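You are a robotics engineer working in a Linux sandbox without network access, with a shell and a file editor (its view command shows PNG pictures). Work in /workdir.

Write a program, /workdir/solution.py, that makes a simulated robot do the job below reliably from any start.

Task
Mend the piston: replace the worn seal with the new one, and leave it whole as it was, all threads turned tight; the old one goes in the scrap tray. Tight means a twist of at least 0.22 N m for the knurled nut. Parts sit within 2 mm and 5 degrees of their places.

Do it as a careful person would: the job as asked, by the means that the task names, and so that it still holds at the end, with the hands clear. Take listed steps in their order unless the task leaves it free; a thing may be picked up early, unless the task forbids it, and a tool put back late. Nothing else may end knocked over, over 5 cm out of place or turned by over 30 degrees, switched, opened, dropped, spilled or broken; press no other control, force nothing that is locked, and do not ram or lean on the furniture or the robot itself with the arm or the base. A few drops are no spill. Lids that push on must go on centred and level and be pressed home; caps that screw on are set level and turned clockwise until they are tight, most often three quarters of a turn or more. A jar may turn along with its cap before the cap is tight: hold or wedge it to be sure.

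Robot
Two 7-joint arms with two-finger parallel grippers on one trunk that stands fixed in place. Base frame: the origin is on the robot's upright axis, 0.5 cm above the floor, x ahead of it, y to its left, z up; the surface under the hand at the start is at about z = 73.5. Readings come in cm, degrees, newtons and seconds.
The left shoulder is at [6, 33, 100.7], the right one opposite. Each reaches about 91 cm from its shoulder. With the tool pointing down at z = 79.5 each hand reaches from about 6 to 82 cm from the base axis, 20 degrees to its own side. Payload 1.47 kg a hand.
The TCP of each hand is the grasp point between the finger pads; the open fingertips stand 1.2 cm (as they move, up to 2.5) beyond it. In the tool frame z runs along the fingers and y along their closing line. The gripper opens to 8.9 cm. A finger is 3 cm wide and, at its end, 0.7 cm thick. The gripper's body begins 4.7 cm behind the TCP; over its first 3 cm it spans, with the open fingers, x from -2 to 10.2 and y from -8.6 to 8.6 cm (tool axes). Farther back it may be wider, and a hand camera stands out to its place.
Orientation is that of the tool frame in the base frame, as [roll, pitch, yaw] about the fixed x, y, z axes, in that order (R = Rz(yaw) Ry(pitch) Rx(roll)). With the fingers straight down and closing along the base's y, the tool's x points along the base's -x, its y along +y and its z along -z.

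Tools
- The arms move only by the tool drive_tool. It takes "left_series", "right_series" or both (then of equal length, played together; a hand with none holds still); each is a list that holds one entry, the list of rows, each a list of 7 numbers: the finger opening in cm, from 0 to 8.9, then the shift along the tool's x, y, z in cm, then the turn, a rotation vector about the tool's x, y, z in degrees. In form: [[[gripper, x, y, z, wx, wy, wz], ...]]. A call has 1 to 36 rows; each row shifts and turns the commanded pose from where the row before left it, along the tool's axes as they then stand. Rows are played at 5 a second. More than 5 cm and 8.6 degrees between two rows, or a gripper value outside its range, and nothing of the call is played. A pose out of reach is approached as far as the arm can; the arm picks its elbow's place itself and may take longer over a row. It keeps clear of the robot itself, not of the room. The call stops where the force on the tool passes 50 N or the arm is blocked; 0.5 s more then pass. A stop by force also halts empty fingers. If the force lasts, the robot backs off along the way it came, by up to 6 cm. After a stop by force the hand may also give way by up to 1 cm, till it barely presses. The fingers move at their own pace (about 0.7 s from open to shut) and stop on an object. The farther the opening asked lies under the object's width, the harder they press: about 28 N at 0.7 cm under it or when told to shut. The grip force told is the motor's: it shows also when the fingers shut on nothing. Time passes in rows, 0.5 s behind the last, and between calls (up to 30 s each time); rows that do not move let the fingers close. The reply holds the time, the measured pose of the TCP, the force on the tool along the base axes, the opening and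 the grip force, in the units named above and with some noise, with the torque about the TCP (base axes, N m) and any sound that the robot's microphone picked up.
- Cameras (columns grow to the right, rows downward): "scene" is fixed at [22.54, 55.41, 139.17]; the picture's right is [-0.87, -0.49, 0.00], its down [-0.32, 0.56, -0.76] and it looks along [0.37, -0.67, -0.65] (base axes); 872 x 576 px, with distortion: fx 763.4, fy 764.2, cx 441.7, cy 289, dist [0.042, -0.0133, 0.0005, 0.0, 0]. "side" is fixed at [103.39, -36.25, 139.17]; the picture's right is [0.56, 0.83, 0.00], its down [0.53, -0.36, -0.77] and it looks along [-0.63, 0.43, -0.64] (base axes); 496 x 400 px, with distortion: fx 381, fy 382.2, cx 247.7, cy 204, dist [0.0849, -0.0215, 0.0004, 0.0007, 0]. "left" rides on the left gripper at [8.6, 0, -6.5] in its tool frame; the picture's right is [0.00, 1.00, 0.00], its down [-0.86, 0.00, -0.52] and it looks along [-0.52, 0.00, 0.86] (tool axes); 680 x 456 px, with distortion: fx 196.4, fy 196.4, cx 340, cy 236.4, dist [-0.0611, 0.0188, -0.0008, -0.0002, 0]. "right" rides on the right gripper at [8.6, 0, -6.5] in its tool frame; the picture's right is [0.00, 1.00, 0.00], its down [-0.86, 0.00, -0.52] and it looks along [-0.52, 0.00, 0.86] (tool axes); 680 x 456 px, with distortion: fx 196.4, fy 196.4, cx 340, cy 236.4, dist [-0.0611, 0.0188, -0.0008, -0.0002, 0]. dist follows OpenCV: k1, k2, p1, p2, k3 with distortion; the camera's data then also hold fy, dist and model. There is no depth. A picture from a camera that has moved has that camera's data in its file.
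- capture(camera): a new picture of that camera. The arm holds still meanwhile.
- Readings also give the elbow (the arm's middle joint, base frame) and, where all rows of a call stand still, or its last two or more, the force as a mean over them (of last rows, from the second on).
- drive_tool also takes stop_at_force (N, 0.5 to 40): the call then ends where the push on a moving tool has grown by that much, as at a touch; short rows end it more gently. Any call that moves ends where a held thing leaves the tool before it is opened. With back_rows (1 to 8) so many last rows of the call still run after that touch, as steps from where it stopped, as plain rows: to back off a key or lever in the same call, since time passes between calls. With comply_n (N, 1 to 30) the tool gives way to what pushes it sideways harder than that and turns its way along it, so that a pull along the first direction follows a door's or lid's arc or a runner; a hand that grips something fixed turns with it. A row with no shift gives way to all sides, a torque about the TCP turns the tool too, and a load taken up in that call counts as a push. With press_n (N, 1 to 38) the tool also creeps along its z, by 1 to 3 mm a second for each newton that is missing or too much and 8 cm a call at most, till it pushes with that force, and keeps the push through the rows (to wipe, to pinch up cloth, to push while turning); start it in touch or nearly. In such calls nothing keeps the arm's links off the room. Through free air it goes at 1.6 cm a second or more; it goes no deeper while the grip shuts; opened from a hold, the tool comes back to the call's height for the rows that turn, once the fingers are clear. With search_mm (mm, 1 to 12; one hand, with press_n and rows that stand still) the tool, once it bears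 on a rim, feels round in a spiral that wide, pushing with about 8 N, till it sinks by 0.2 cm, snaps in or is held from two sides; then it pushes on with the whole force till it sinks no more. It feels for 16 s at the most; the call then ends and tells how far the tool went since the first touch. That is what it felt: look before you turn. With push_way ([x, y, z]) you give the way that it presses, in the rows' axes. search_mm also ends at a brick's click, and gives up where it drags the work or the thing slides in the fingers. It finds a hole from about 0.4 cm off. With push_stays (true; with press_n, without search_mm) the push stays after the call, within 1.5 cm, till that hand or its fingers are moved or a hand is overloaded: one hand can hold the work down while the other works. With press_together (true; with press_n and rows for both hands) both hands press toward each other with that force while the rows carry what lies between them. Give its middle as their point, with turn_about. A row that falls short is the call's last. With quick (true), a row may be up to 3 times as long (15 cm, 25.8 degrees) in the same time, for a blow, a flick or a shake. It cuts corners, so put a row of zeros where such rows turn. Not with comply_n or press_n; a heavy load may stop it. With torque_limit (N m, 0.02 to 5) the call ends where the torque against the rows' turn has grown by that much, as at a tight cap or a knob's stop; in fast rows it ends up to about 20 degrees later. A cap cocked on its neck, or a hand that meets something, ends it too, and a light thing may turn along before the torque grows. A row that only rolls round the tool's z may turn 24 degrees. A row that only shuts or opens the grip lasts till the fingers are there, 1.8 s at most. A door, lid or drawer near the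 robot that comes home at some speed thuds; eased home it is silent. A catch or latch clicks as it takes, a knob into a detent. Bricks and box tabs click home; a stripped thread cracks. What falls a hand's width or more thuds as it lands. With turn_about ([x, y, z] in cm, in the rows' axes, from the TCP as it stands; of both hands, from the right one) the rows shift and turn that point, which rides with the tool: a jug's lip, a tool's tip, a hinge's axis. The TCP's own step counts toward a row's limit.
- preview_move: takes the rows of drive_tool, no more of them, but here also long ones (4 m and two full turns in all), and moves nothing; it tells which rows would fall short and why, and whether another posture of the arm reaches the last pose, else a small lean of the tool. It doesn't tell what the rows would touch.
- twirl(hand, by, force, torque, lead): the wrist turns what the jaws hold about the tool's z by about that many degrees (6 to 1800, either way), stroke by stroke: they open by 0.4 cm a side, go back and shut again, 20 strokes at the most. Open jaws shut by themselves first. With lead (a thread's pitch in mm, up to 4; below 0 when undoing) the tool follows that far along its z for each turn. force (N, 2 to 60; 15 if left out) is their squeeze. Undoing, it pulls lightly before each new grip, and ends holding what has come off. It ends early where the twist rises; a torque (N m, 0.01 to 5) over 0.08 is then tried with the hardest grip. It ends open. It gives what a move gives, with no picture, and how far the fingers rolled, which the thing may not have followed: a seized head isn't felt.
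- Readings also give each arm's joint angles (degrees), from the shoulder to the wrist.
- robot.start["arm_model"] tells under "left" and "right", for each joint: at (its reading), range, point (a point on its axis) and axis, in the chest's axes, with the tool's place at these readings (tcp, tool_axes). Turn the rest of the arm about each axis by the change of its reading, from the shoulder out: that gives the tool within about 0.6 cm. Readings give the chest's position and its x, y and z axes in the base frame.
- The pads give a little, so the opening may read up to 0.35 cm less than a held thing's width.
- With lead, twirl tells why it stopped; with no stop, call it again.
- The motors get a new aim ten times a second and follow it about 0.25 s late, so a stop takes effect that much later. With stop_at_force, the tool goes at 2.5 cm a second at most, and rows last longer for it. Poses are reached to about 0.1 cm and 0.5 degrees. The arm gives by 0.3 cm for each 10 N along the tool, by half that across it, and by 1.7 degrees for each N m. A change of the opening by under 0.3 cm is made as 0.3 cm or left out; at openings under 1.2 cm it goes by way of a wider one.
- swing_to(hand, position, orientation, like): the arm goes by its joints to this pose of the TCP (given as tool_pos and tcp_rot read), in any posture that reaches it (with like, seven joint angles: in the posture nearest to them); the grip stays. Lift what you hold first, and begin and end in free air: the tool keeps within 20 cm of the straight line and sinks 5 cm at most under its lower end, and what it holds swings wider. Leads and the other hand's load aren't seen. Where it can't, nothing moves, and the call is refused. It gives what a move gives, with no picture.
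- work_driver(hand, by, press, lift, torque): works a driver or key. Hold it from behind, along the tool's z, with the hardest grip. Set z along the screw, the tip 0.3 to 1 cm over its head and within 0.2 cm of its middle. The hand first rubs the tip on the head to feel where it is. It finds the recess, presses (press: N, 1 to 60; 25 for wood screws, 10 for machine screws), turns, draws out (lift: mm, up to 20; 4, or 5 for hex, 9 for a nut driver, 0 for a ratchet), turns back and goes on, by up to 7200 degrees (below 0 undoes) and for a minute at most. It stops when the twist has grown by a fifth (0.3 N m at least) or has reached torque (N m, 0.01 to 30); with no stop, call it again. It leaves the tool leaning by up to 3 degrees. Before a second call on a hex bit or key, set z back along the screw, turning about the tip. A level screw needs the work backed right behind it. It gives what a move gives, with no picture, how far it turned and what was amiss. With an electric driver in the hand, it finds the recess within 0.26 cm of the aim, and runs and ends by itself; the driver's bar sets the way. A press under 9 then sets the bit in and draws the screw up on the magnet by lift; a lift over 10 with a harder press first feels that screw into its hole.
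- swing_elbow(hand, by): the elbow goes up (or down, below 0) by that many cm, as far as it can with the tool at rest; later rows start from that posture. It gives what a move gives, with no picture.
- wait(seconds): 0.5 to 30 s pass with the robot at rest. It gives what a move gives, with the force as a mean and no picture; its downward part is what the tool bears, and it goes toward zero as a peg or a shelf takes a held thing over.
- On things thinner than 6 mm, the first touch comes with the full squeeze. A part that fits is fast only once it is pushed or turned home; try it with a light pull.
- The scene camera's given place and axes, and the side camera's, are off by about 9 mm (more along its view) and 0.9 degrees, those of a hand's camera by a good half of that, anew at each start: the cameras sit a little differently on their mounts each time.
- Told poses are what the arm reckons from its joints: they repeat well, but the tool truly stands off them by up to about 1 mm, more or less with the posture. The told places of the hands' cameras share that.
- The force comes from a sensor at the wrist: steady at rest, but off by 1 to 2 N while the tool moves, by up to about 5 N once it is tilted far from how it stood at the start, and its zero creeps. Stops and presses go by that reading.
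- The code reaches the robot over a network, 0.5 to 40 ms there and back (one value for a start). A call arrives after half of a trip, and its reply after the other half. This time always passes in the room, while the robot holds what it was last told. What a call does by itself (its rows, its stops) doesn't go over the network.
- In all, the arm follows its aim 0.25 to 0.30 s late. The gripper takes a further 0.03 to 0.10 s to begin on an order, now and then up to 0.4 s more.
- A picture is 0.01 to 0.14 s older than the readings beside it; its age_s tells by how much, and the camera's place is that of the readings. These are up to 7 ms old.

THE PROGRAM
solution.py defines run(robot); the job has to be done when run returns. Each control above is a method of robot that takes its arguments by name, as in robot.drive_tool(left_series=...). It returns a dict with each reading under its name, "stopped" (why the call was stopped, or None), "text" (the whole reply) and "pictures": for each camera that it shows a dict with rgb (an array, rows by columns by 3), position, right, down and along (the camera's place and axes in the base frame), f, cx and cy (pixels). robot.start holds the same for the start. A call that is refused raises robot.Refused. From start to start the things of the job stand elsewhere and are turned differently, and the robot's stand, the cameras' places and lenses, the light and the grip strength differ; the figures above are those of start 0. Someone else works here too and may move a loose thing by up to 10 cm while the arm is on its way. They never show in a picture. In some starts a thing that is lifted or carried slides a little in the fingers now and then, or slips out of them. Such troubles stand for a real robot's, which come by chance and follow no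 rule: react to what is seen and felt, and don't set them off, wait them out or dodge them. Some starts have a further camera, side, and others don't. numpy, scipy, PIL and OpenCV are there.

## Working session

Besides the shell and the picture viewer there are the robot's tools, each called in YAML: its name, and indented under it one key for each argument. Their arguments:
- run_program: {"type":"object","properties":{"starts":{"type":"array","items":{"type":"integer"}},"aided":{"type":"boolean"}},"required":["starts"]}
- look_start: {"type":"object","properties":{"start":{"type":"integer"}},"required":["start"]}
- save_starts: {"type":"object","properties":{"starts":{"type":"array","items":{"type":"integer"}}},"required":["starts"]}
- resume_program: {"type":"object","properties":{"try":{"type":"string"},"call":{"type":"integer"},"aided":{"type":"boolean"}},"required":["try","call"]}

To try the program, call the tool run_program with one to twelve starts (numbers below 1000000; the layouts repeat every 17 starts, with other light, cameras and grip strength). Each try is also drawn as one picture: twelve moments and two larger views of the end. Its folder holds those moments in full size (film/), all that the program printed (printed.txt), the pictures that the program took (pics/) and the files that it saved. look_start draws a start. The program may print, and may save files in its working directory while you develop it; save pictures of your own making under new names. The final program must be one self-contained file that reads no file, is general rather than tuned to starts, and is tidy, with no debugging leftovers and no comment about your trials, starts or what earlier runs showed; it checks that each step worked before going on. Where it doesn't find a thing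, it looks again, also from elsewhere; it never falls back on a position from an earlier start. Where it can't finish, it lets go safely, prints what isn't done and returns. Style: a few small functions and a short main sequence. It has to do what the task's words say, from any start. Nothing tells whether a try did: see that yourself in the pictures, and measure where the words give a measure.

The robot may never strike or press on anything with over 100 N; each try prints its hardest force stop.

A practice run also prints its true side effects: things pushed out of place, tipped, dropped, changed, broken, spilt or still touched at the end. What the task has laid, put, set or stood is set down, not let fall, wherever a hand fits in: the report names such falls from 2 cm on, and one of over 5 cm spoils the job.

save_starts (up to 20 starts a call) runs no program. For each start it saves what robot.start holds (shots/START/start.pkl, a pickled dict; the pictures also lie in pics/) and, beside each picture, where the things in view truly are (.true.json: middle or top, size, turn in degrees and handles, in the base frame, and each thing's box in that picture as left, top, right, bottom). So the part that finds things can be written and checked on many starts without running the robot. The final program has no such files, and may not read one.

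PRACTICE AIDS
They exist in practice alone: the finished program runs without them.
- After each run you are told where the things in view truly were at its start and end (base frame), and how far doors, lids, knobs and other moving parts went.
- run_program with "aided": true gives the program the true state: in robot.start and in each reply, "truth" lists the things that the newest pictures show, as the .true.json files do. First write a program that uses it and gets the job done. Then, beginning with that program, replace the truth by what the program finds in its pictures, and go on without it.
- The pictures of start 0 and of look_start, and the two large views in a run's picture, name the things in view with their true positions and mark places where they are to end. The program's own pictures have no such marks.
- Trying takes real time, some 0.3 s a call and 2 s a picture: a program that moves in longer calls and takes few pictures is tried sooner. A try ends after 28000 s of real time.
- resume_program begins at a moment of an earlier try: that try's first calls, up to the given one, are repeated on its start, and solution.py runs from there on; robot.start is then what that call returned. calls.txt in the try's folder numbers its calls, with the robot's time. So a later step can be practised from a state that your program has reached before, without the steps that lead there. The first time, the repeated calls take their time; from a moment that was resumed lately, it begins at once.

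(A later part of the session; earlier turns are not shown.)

View /workdir/tmp/a.png

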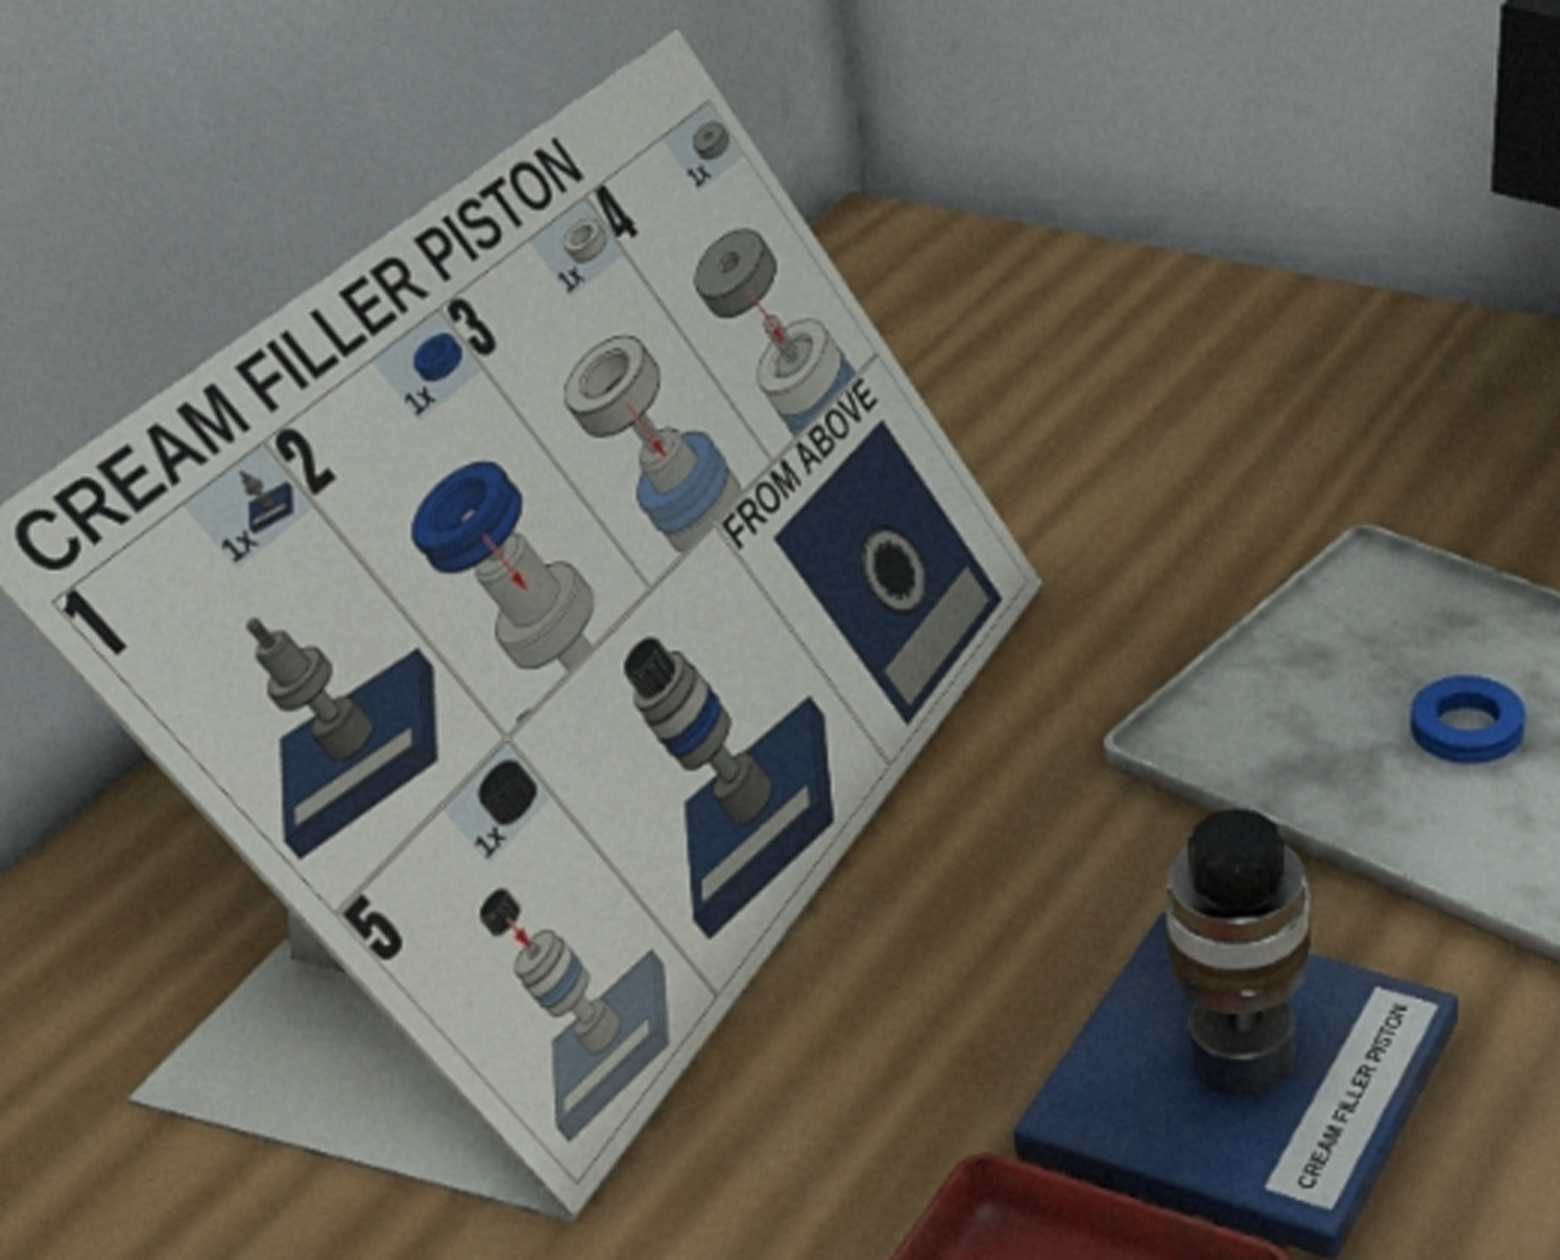

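View /workdir/tmp/scene0.png

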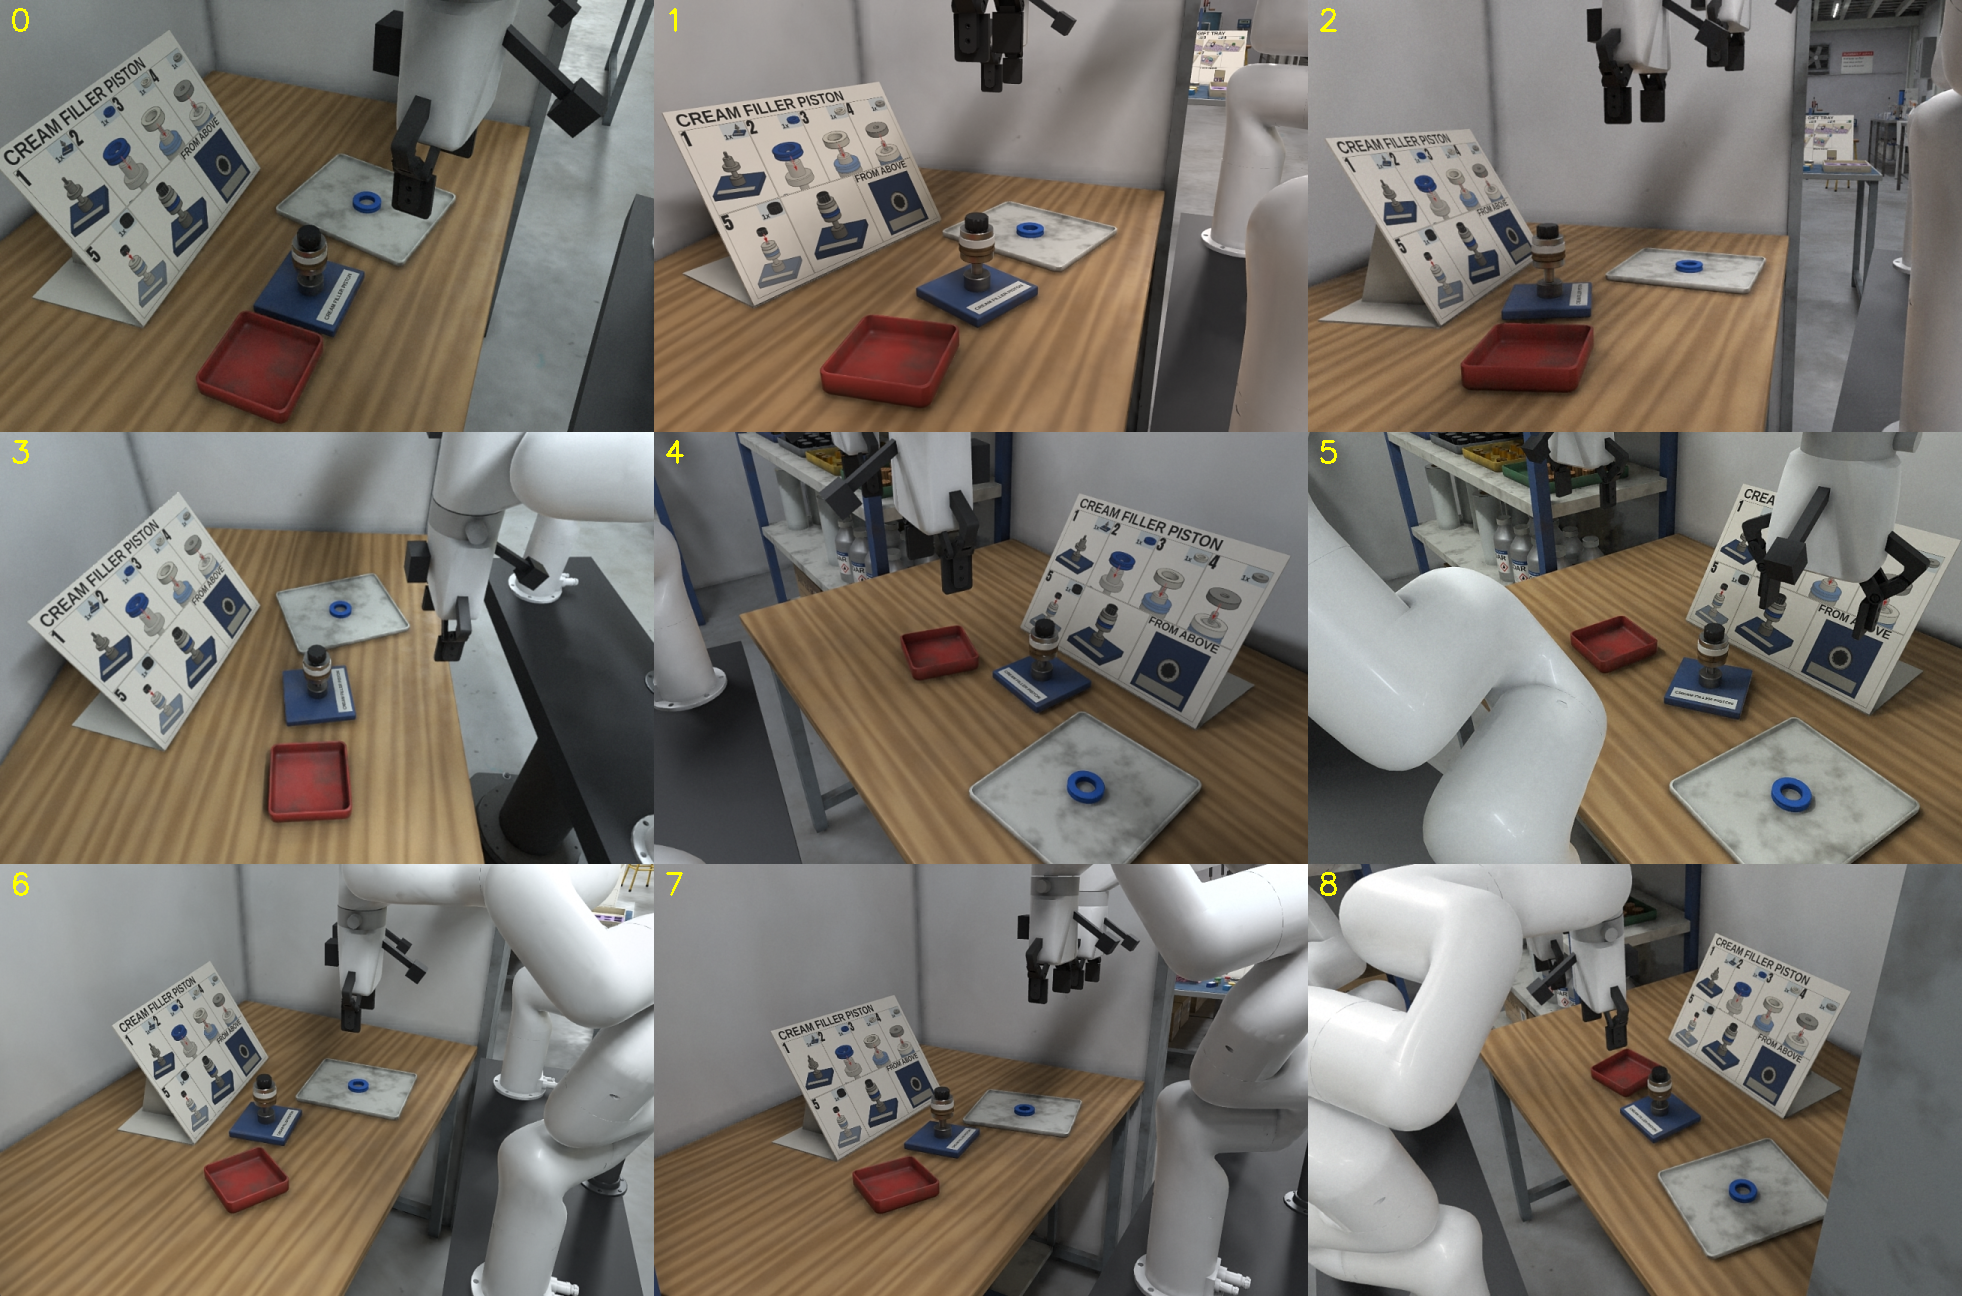

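View /workdir/tmp/scene1.png

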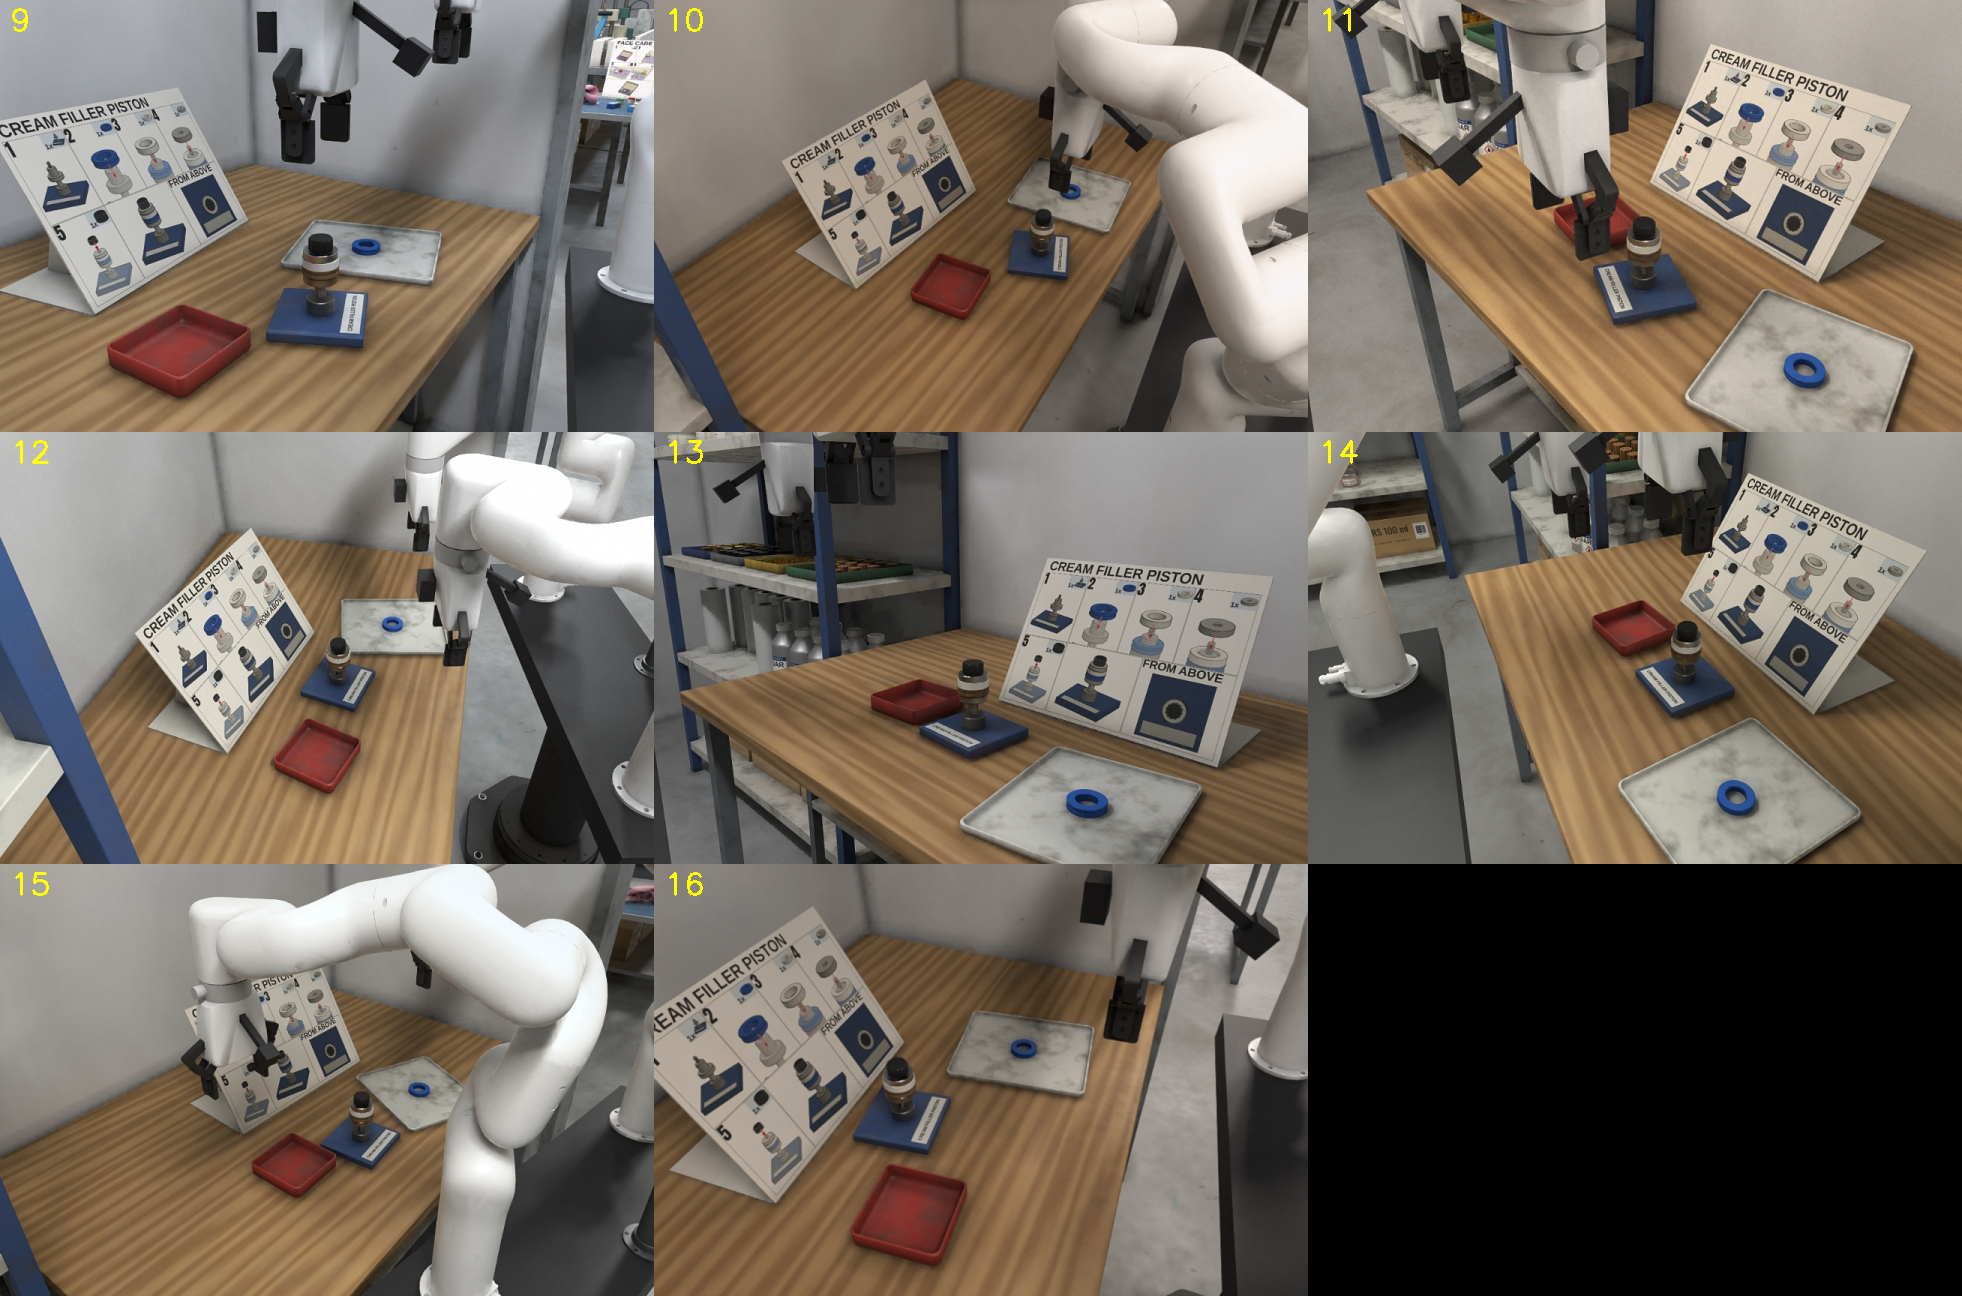

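```bash
cd /workdir; python3 -c "
import pickle,cv2,numpy as np
d=pickle.load(open('shots/13/start.pkl','rb'))
im=d['pictures']['scene']['rgb'][:,:,::-1]
cv2.imwrite('tmp/a.png',cv2.resize(im[150:540,330:850],None,fx=3.5,fy=3.5,interpolation=cv2.INTER_CUBIC))
import json,glob
for s in range(17):
  seen={}
  for f in glob.glob(f'shots/{s}/pics/*.true.json'):
    for o in json.load(open(f))['things']:
      if 'centre' in o: seen[o['name']]=o
  print(s,[(k,o['centre'],o['yaw']) for k,o in seen.items() if k in('filler piston','piston leaflet') or k not in ('seal','guide ring','end plate','knurled nut','worn seal','scrap tray','service tray')])
"
```

```text
0 [('filler piston', [55.8, 4.9, 79.5], -83.0)]
1 [('filler piston', [43.0, 1.4, 79.8], -113.0), ('piston leaflet', [75.7, -7.2, 87.1], -105.0)]
2 [('filler piston', [60.6, 11.7, 79.6], -61.0)]
3 [('filler piston', [59.8, 2.2, 80.6], -84.0)]
4 [('filler piston', [63.0, 3.6, 80.6], -83.0)]
5 [('filler piston', [57.4, -19.7, 79.2], -71.0)]
6 [('filler piston', [60.6, 0.6, 79.0], -88.0), ('piston leaflet', [82.3, -9.0, 86.3], -90.0)]
7 [('filler piston', [62.3, 10.5, 79.1], -81.0)]
8 [('filler piston', [55.8, 5.9, 78.9], -81.0)]
9 [('filler piston', [50.0, -2.0, 80.6], -76.0)]
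10 [('filler piston', [45.2, -0.6, 80.4], -71.0)]
11 [('filler piston', [63.5, 4.1, 79.5], -104.0)]
12 [('filler piston', [62.1, 3.3, 80.0], -115.0)]
13 [('filler piston', [61.2, 6.5, 79.0], -79.0)]
14 [('filler piston', [56.3, 9.6, 80.6], -83.0), ('piston leaflet', [80.1, 16.8, 87.9], -83.0)]
15 [('filler piston', [43.8, 17.9, 80.2], -75.0)]
16 [('filler piston', [68.8, 3.8, 79.0], -87.0)]
```

View /workdir/tmp/a.png

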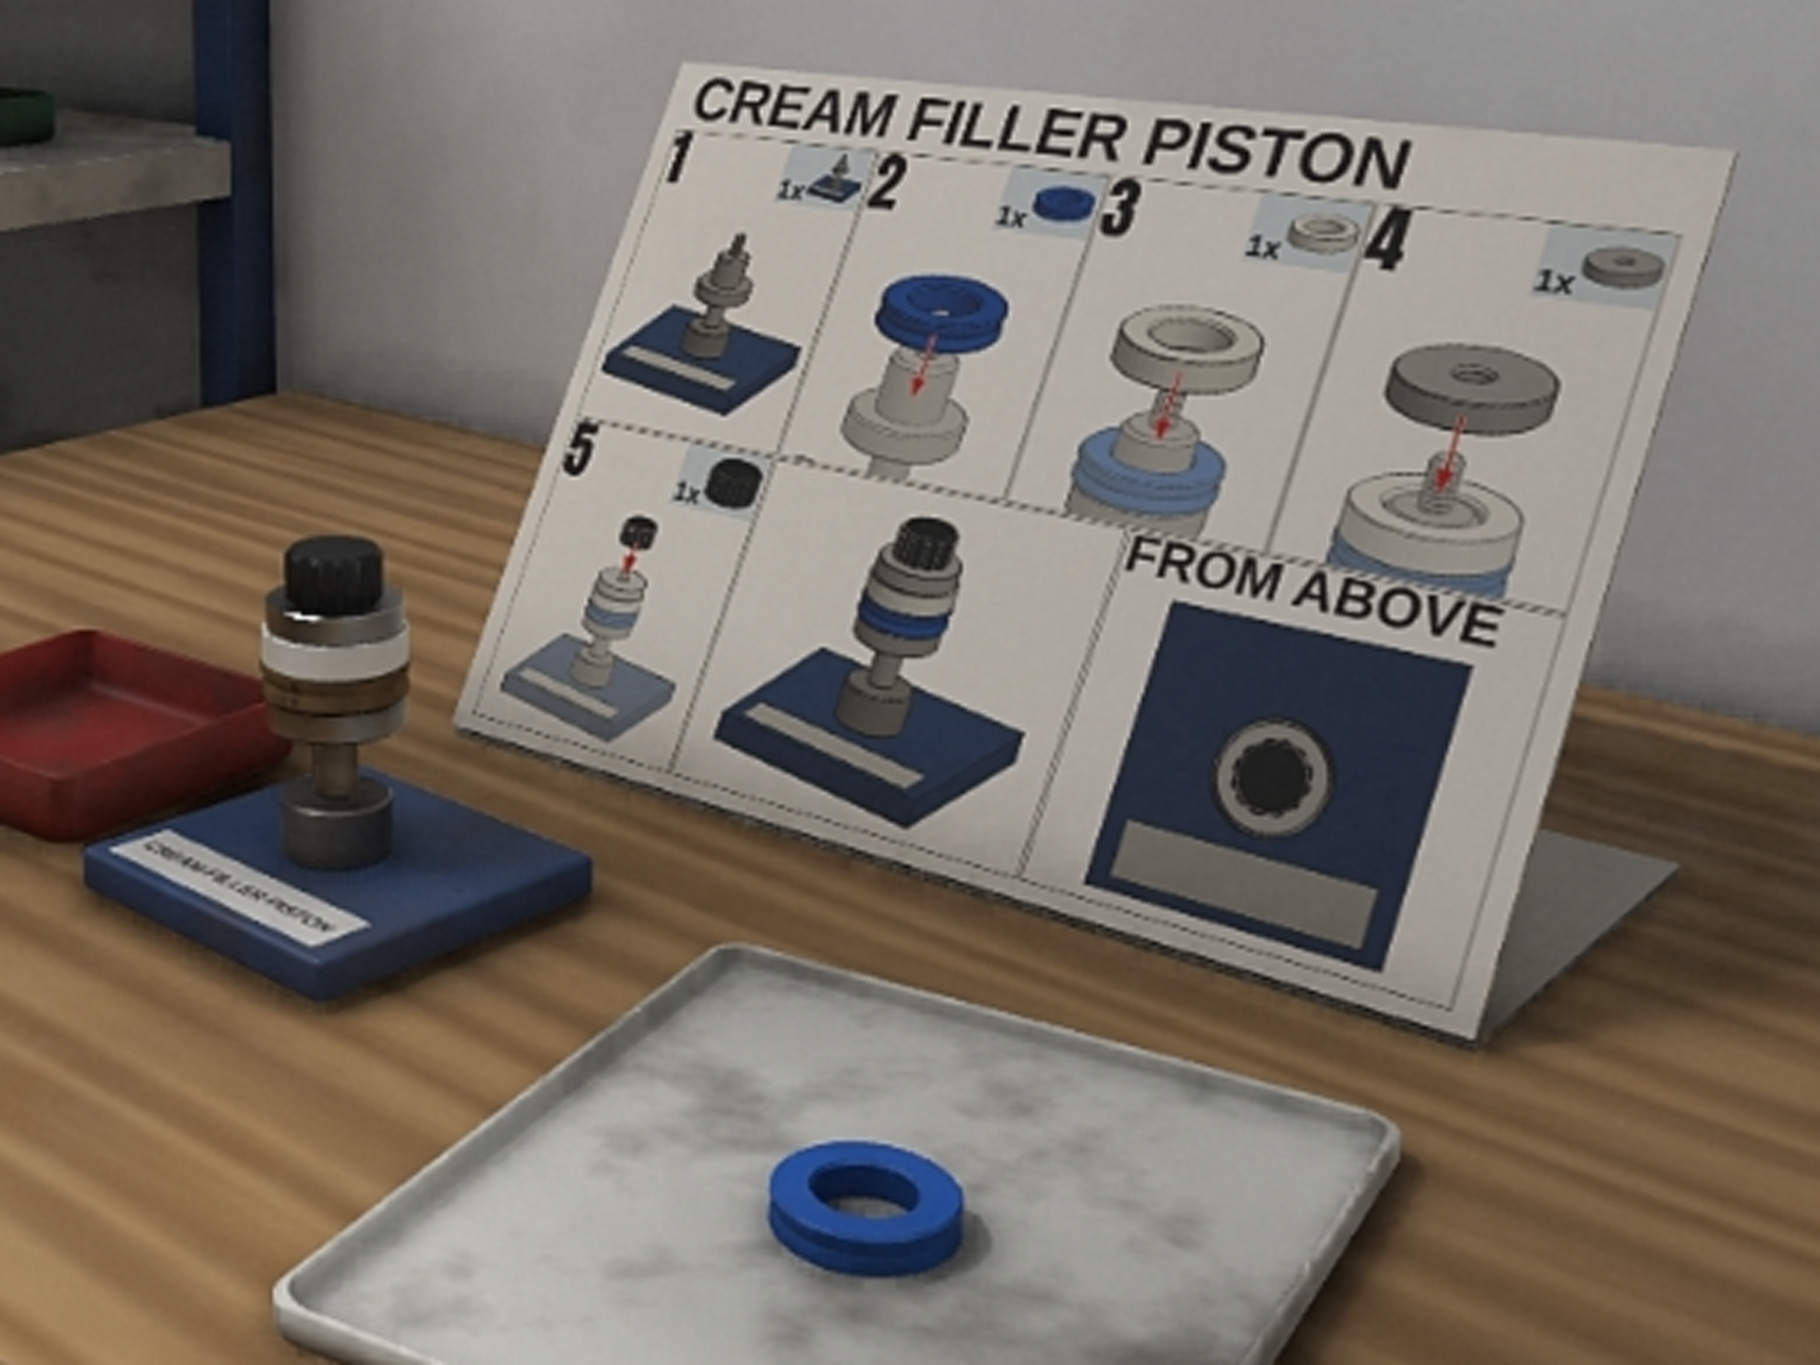

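View /workdir/tmp/right0.png

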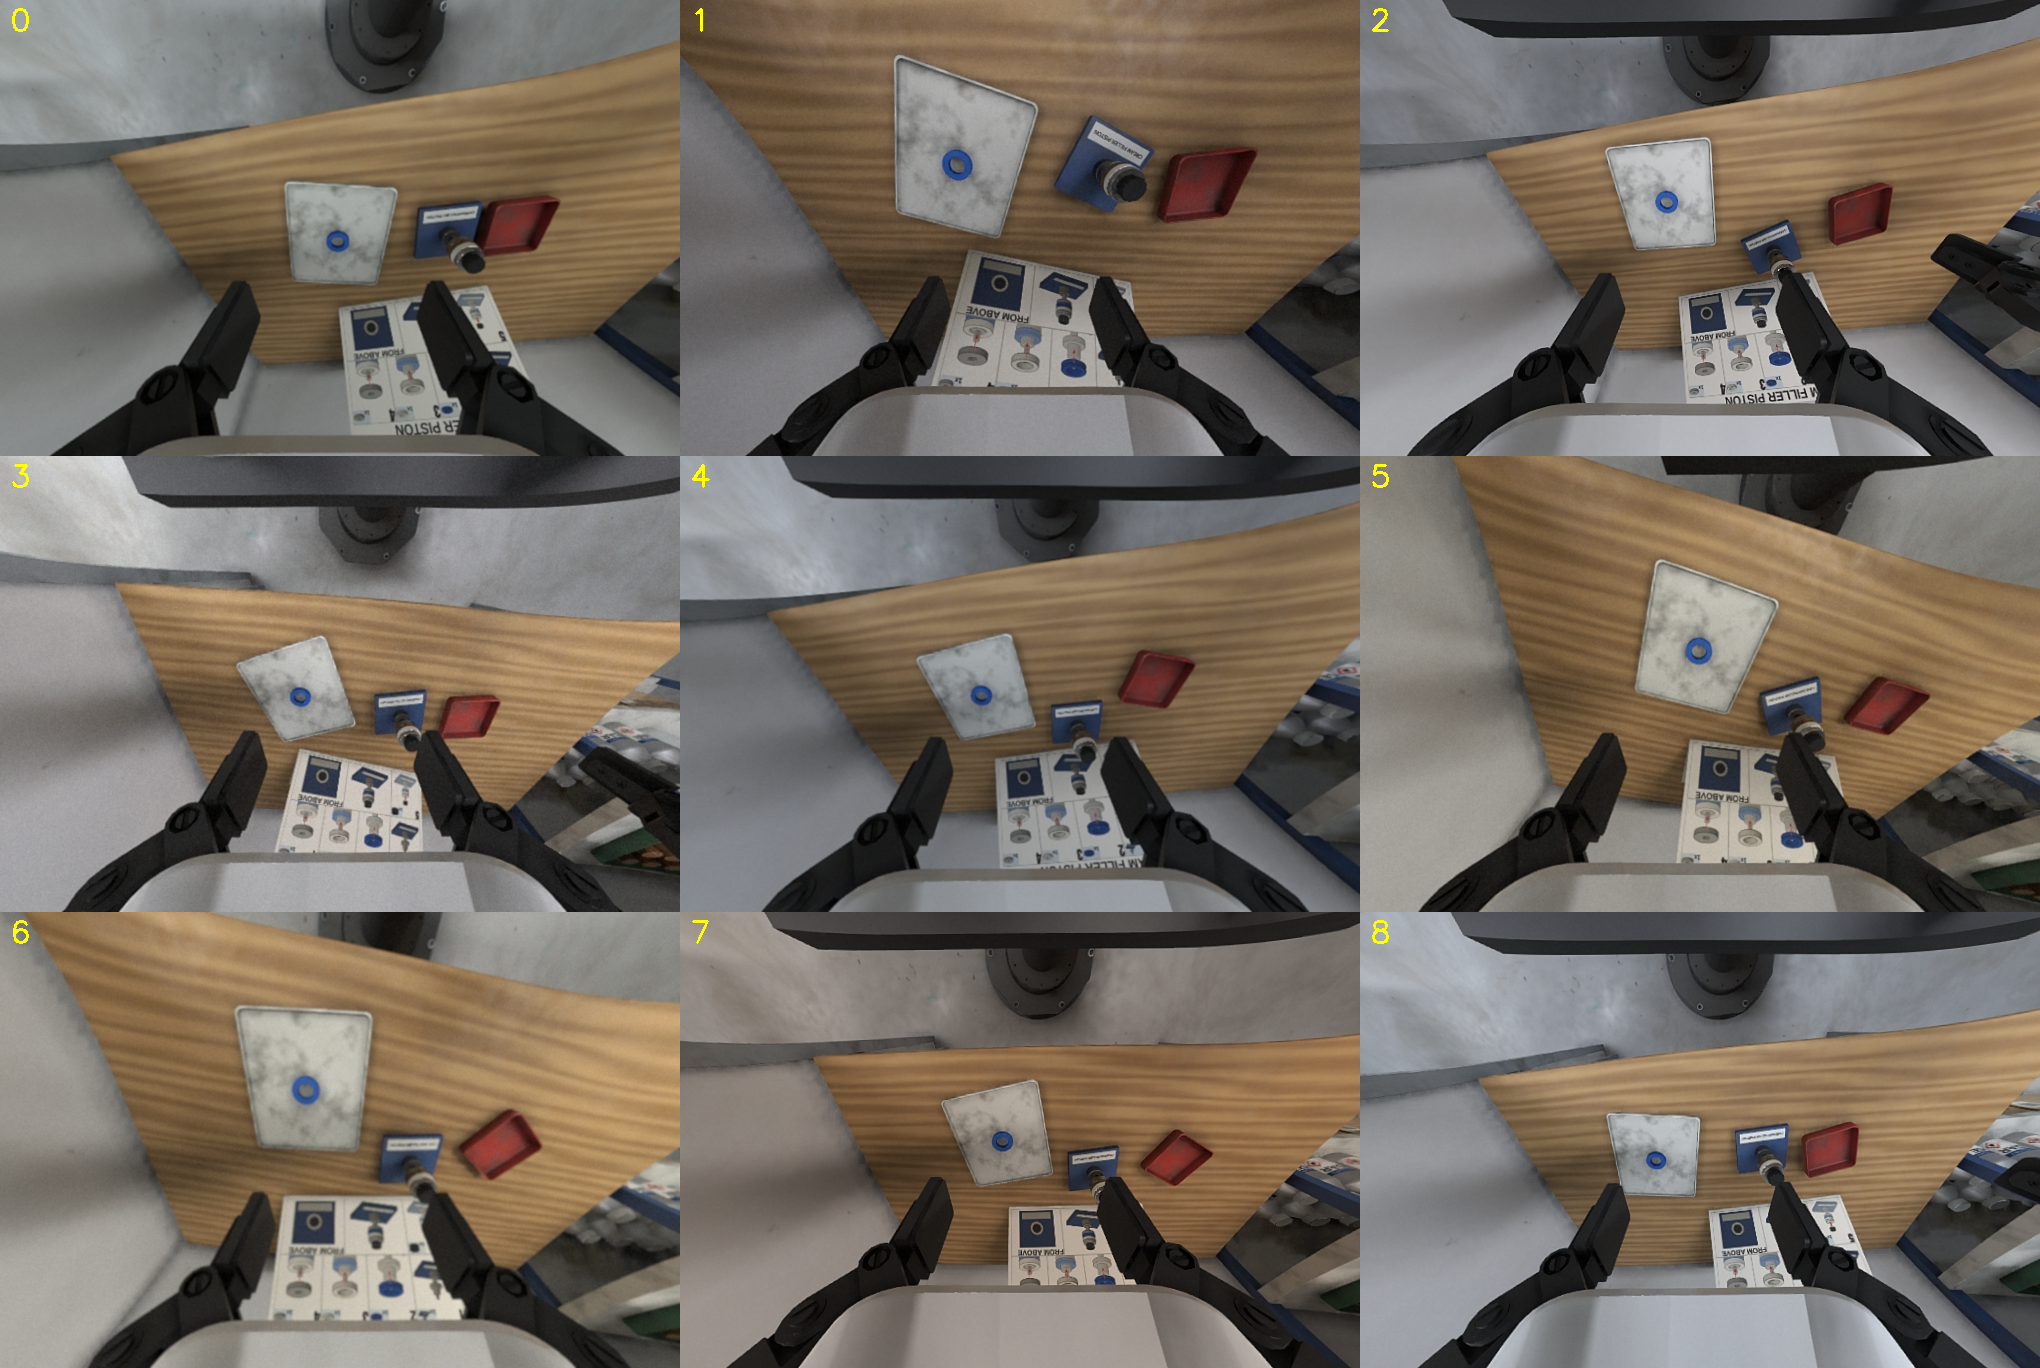

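```bash
cd /workdir; python3 -c "
import pickle,numpy as np
from scipy.spatial.transform import Rotation as Ro
np.set_printoptions(precision=3,suppress=True)
for s in range(17):
  d=pickle.load(open(f'shots/{s}/start.pkl','rb'))
  for h in ('left','right'):
    R=Ro.from_euler('xyz',d[h+'_tcp_rot'],degrees=True).as_matrix();p=d['pictures'][h]
    print(s,h,R.T@(p['position']-d[h+'_tool_pos']),R.T@p['along'],R.T@p['right'],p['cx'],p['cy'],p['dist'], d['chest position'],d[h+'_joint angles'])
"
mkdir -p dev; cat > dev/base.py <<'EOF'
import numpy as np, pickle, time
from scipy.spatial.transform import Rotation as Ro
np.set_printoptions(precision=3,suppress=True,linewidth=200)
def down(yaw):
    return Ro.from_euler('xyz',[180,0,180+yaw],degrees=True)
class Rig:
    def __init__(s,robot):
        s.r=robot; s.last=robot.start; s.n=0
        s.g={h:min(8.9,s.last[h+'_width']) for h in('left','right')}
    def pos(s,h): return np.array(s.last[h+'_tool_pos'])
    def rot(s,h): return Ro.from_euler('xyz',s.last[h+'_tcp_rot'],degrees=True)
    def show(s,h,tag=''):
        l=s.last
        extra=[x for x in l['text'].split('\n') if not x.startswith(('left_','right_','chest','t:','truth'))]
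        print(tag,'t',l['t'],l[h+'_tool_pos'],l[h+'_tcp_rot'],'F',l[h+'_force'],'T',l[h+'_wrist_torque'],'w',l[h+'_width'],'gf',l[h+'_grip_force'],'|',l['stopped'],extra)
    def rows(s,h,rows,tag='',**k):
        s.last=s.r.drive_tool(**{h+'_series':[[[float(x) for x in r] for r in rows]]},**k); s.g[h]=rows[-1][0]; s.show(h,tag); return s.last
    def go(s,h,p,yaw=None,g=None,step=4.0,still=0,tag='go',R1=None,**k):
        p0,R0=s.pos(h),s.rot(h)
        if R1 is None: R1=R0 if yaw is None else down(yaw)
        g=s.g[h] if g is None else g
        d=np.array(p)-p0; w=(R0.inv()*R1).as_rotvec(degrees=True)
        n=int(max(1,np.ceil(np.linalg.norm(d)/step),np.ceil(np.linalg.norm(w)/8)))
        rows=[[g,*(R0*Ro.from_rotvec(w*i/n,degrees=True)).inv().apply(d/n),*(w/n)] for i in range(n)]+[[g,0,0,0,0,0,0]]*still
        return s.rows(h,rows,tag,**k)
    def grip(s,h,g,n=3): return s.rows(h,[[g,0,0,0,0,0,0]]*n,'grip')
    def cap(s,c,name=None):
        r=s.r.capture(camera=c); s.n+=1
        pickle.dump(r,open(f'cap_{name or s.n}.pkl','wb'))
        if 'truth' in r: s.tr=r['truth']
        return r
def truth(r):
    t=r['truth']
    if isinstance(t,dict): t=t['things']
    return {o['name']:o for o in t if 'centre' in o}
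def tip(w): return 1.2+np.sqrt(5.5**2-(3.5465-(8.89-w)/2)**2)-4.204
EOF
cat > dev/e1.py <<'EOF'
def run(robot):
    s=Rig(robot); T=truth(robot.start); h='right'
    print(list(robot.start.keys()))
    c=np.array(T['knurled nut']['centre']); top=T['knurled nut']['foot_top_z'][1]
    s.go('left',[35,30,112],0)
    r=s.go(h,[c[0],c[1],top+10],0,still=2); print(r['text'],list(r['pictures']),list(r.keys()))
    s.cap(h)
    s.go(h,[c[0],c[1],top+4],0,g=0.0,still=4)
    s.go(h,[c[0],c[1],top+1],0,step=0.2,stop_at_force=3,tag='touch')
    s.rows(h,[[0,0,0,0,0,0,0]]*3,'still')
    s.go(h,[c[0],c[1],top+4],0)
    s.grip(h,5.5)
    s.go(h,[c[0],c[1],top-1.5+tip(3.4)],0,step=1,stop_at_force=5,still=2)
    s.cap(h)
    s.grip(h,2.6)
    s.cap(h); s.cap('scene')
    s.last=robot.twirl(hand=h,by=-1800,force=30,lead=-1.5); s.show(h,'twirl'); print(s.last['text'])
    r=s.cap(h); print(truth(r)); s.cap('scene')
EOF
cat dev/base.py dev/e1.py > solution.py
```

```text
0 left [ 8.581  0.031 -6.445] [-0.518 -0.     0.855] [-0.001  1.     0.   ] 340.0 236.4 [-0.061  0.019 -0.001 -0.     0.   ] [0.01, -0.01, 100.69] [51.3, -28.8, -16.3, 118.2, -7.8, 89.7, -143.1]
0 right [ 8.65  -0.005 -6.59 ] [-0.518  0.001  0.855] [ 0.001  1.    -0.   ] 340.0 236.4 [-0.061  0.019 -0.001 -0.     0.   ] [0.01, -0.01, 100.69] [65.7, -22.3, -36.6, 119.6, -13.4, 78.9, -146.3]
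1 left [ 8.59   0.061 -6.44 ] [-0.516 -0.001  0.856] [-0.001  1.     0.001] 340.0 236.4 [-0.061  0.019 -0.001 -0.     0.   ] [-0.01, -0.02, 100.7] [61.8, -32.6, -23.7, 119.7, -12.5, 90.7, -138.7]
1 right [ 8.63   0.005 -6.6  ] [-0.517 -0.001  0.856] [-0.001  1.     0.001] 340.0 236.4 [-0.061  0.019 -0.001 -0.     0.   ] [-0.01, -0.02, 100.7] [66.5, -11.8, -35.7, 115.1, -7.2, 74.6, -146.8]
2 left [ 8.58   0.002 -6.44 ] [-0.517 -0.     0.856] [0.    1.    0.001] 340.0 236.4 [-0.061  0.019 -0.001 -0.     0.   ] [0.0, 0.02, 100.71] [90.7, -44.6, -52.7, 125.0, -33.9, 86.4, -129.9]
2 right [ 8.59  -0.007 -6.59 ] [-0.516 -0.001  0.857] [-0.001  1.     0.   ] 340.0 236.4 [-0.061  0.019 -0.001 -0.     0.   ] [0.0, 0.02, 100.71] [38.8, -11.9, -0.4, 105.5, -0.1, 86.5, -141.6]
3 left [ 8.59  0.03 -6.41] [-0.518  0.001  0.856] [-0.002  1.    -0.003] 340.0 236.4 [-0.061  0.019 -0.001 -0.     0.   ] [0.01, -0.02, 100.71] [51.3, -15.2, -23.8, 116.5, -6.2, 77.6, -150.4]
3 right [ 8.61 -0.03 -6.59] [-0.518  0.002  0.855] [-0.001  1.    -0.002] 340.0 236.4 [-0.061  0.019 -0.001 -0.     0.   ] [0.01, -0.02, 100.71] [58.0, -23.6, -19.8, 115.9, -7.8, 86.5, -139.9]
4 left [ 8.58   0.005 -6.43 ] [-0.517  0.     0.856] [0.002 1.    0.001] 340.0 236.4 [-0.061  0.019 -0.001 -0.     0.   ] [-0.01, -0.01, 100.71] [41.8, -25.9, -19.8, 118.7, -8.5, 85.9, -155.5]
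4 right [ 8.609 -0.005 -6.585] [-0.516  0.     0.857] [0.001 1.    0.   ] 340.0 236.4 [-0.061  0.019 -0.001 -0.     0.   ] [-0.01, -0.01, 100.71] [55.1, -19.3, -16.7, 114.2, -5.5, 84.3, -140.1]
5 left [ 8.6   0.04 -6.43] [-0.517 -0.     0.856] [0.001 1.    0.   ] 340.0 236.4 [-0.061  0.019 -0.001 -0.     0.   ] [-0.02, -0.01, 100.71] [7.7, 16.6, 31.2, 84.5, -8.6, 81.3, -140.9]
5 right [ 8.62  -0.035 -6.61 ] [-0.516 -0.001  0.856] [0.001 1.    0.001] 340.0 236.4 [-0.061  0.019 -0.001 -0.     0.   ] [-0.02, -0.01, 100.71] [-64.1, -36.8, 37.7, 128.3, 21.7, 82.8, 144.7]
6 left [ 8.589  0.035 -6.415] [-0.515 -0.001  0.857] [-0.001  1.     0.   ] 340.0 236.4 [-0.061  0.019 -0.001 -0.     0.   ] [-0.01, -0.0, 100.71] [44.0, -22.0, -9.2, 117.2, -3.5, 84.5, -144.2]
6 right [ 8.61  0.   -6.61] [-0.515 -0.     0.857] [-0.002  1.    -0.   ] 340.0 236.4 [-0.061  0.019 -0.001 -0.     0.   ] [-0.01, -0.0, 100.71] [65.7, -14.3, -35.5, 115.8, -8.5, 76.0, -146.9]
7 left [ 8.599  0.009 -6.425] [-0.517 -0.001  0.856] [-0.002  1.    -0.   ] 340.0 236.4 [-0.061  0.019 -0.001 -0.     0.   ] [0.01, 0.01, 100.71] [59.4, -35.7, -22.3, 119.8, -12.8, 93.6, -139.9]
7 right [ 8.65  -0.025 -6.58 ] [-0.517 -0.001  0.856] [-0.001  1.     0.   ] 340.0 236.4 [-0.061  0.019 -0.001 -0.     0.   ] [0.01, 0.01, 100.71] [42.6, -14.3, -4.7, 111.1, -1.1, 83.2, -141.7]
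8 left [ 8.74   0.021 -6.35 ] [-0.517  0.     0.856] [ 0.001  1.    -0.   ] 340.0 236.4 [-0.061  0.019 -0.001 -0.     0.   ] [-0.02, 0.02, 100.69] [48.6, -28.2, -26.2, 128.0, -12.4, 78.0, -152.3]
8 right [ 8.64  -0.042 -6.6  ] [-0.517  0.002  0.856] [ 0.002  1.    -0.001] 340.0 236.4 [-0.061  0.019 -0.001 -0.     0.   ] [-0.02, 0.02, 100.69] [54.0, -17.6, -15.3, 113.2, -4.7, 83.8, -140.1]
9 left [ 8.599  0.039 -6.465] [-0.516  0.001  0.857] [ 0.     1.    -0.001] 340.0 236.4 [-0.061  0.019 -0.001 -0.     0.   ] [0.01, -0.0, 100.71] [41.0, -8.6, -12.1, 113.0, -1.8, 75.4, -150.5]
9 right [ 8.609 -0.02  -6.585] [-0.516  0.     0.856] [0.001 1.    0.   ] 340.0 236.4 [-0.061  0.019 -0.001 -0.     0.   ] [0.01, -0.0, 100.71] [59.6, -25.0, -21.1, 114.7, -8.9, 88.8, -139.5]
10 left [ 8.61  0.02 -6.4 ] [-0.517  0.     0.856] [-0.  1. -0.] 340.0 236.4 [-0.061  0.019 -0.001 -0.     0.   ] [0.01, -0.01, 100.7] [64.5, -27.6, -24.7, 113.7, -11.2, 91.7, -138.0]
10 right [ 8.59  -0.013 -6.59 ] [-0.517  0.001  0.856] [ 0.     1.    -0.001] 340.0 236.4 [-0.061  0.019 -0.001 -0.     0.   ] [0.01, -0.01, 100.7] [65.8, -16.9, -35.8, 116.2, -10.0, 77.8, -146.7]
11 left [ 8.58  0.   -6.43] [-0.516  0.     0.857] [ 0.  1. -0.] 340.0 236.4 [-0.061  0.019 -0.001 -0.     0.   ] [0.02, 0.01, 100.71] [95.6, -38.2, -54.3, 116.8, -30.2, 88.2, -130.9]
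11 right [ 8.61 -0.02 -6.6 ] [-0.515  0.001  0.857] [ 0.     1.    -0.001] 340.0 236.4 [-0.061  0.019 -0.001 -0.     0.   ] [0.02, 0.01, 100.71] [57.4, -10.2, -27.7, 116.9, -4.9, 72.2, -148.5]
12 left [ 8.589  0.04  -6.455] [-0.517 -0.     0.856] [-0.001  1.    -0.   ] 340.0 236.4 [-0.061  0.019 -0.001 -0.     0.   ] [0.01, 0.0, 100.69] [94.5, -47.2, -58.2, 112.8, -38.8, 95.3, -137.3]
12 right [ 8.62 -0.   -6.62] [-0.517 -0.001  0.856] [-0.001  1.     0.001] 340.0 236.4 [-0.061  0.019 -0.001 -0.     0.   ] [0.01, 0.0, 100.69] [55.1, -9.2, -25.2, 115.2, -4.1, 73.2, -148.6]
13 left [ 8.6   0.02 -6.42] [-0.518 -0.001  0.856] [-0.002  1.     0.   ] 340.0 236.4 [-0.061  0.019 -0.001 -0.     0.   ] [0.0, 0.01, 100.7] [68.8, -37.0, -40.8, 128.5, -23.4, 81.9, -142.3]
13 right [ 8.608 -0.024 -6.585] [-0.517 -0.001  0.856] [-0.001  1.     0.001] 340.0 236.4 [-0.061  0.019 -0.001 -0.     0.   ] [0.0, 0.01, 100.7] [58.4, -23.5, -20.0, 112.7, -7.9, 89.5, -140.0]
14 left [ 8.581  0.021 -6.455] [-0.517  0.002  0.856] [ 0.002  1.    -0.   ] 340.0 236.4 [-0.061  0.019 -0.001 -0.     0.   ] [-0.0, -0.0, 100.71] [70.7, -30.6, -41.5, 125.1, -20.1, 79.6, -142.9]
14 right [ 8.622 -0.019 -6.585] [-0.518  0.001  0.855] [0.002 1.    0.   ] 340.0 236.4 [-0.061  0.019 -0.001 -0.     0.   ] [-0.0, -0.0, 100.71] [25.1, 1.2, 8.4, 88.5, -0.1, 90.3, -146.5]
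15 left [ 8.591  0.029 -6.455] [-0.517  0.002  0.856] [ 0.001  1.    -0.002] 340.0 236.4 [-0.061  0.019 -0.001 -0.     0.   ] [0.01, -0.02, 100.71] [-35.9, -16.0, 12.9, 120.2, 3.7, 75.6, 155.6]
15 right [ 8.62 -0.   -6.62] [-0.518  0.001  0.856] [ 0.001  1.    -0.   ] 340.0 236.4 [-0.061  0.019 -0.001 -0.     0.   ] [0.01, -0.02, 100.71] [40.4, 0.7, 5.9, 93.3, -0.1, 86.0, -133.7]
16 left [ 8.599  0.05  -6.435] [-0.517 -0.001  0.856] [0.001 1.    0.002] 340.0 236.4 [-0.061  0.019 -0.001 -0.     0.   ] [0.01, -0.01, 100.7] [44.6, -23.8, -10.2, 118.3, -4.2, 85.0, -144.4]
16 right [ 8.59 -0.04 -6.59] [-0.517 -0.001  0.856] [0.001 1.    0.002] 340.0 236.4 [-0.061  0.019 -0.001 -0.     0.   ] [0.01, -0.01, 100.7] [58.1, -23.7, -20.1, 117.1, -8.0, 85.4, -139.7]
```

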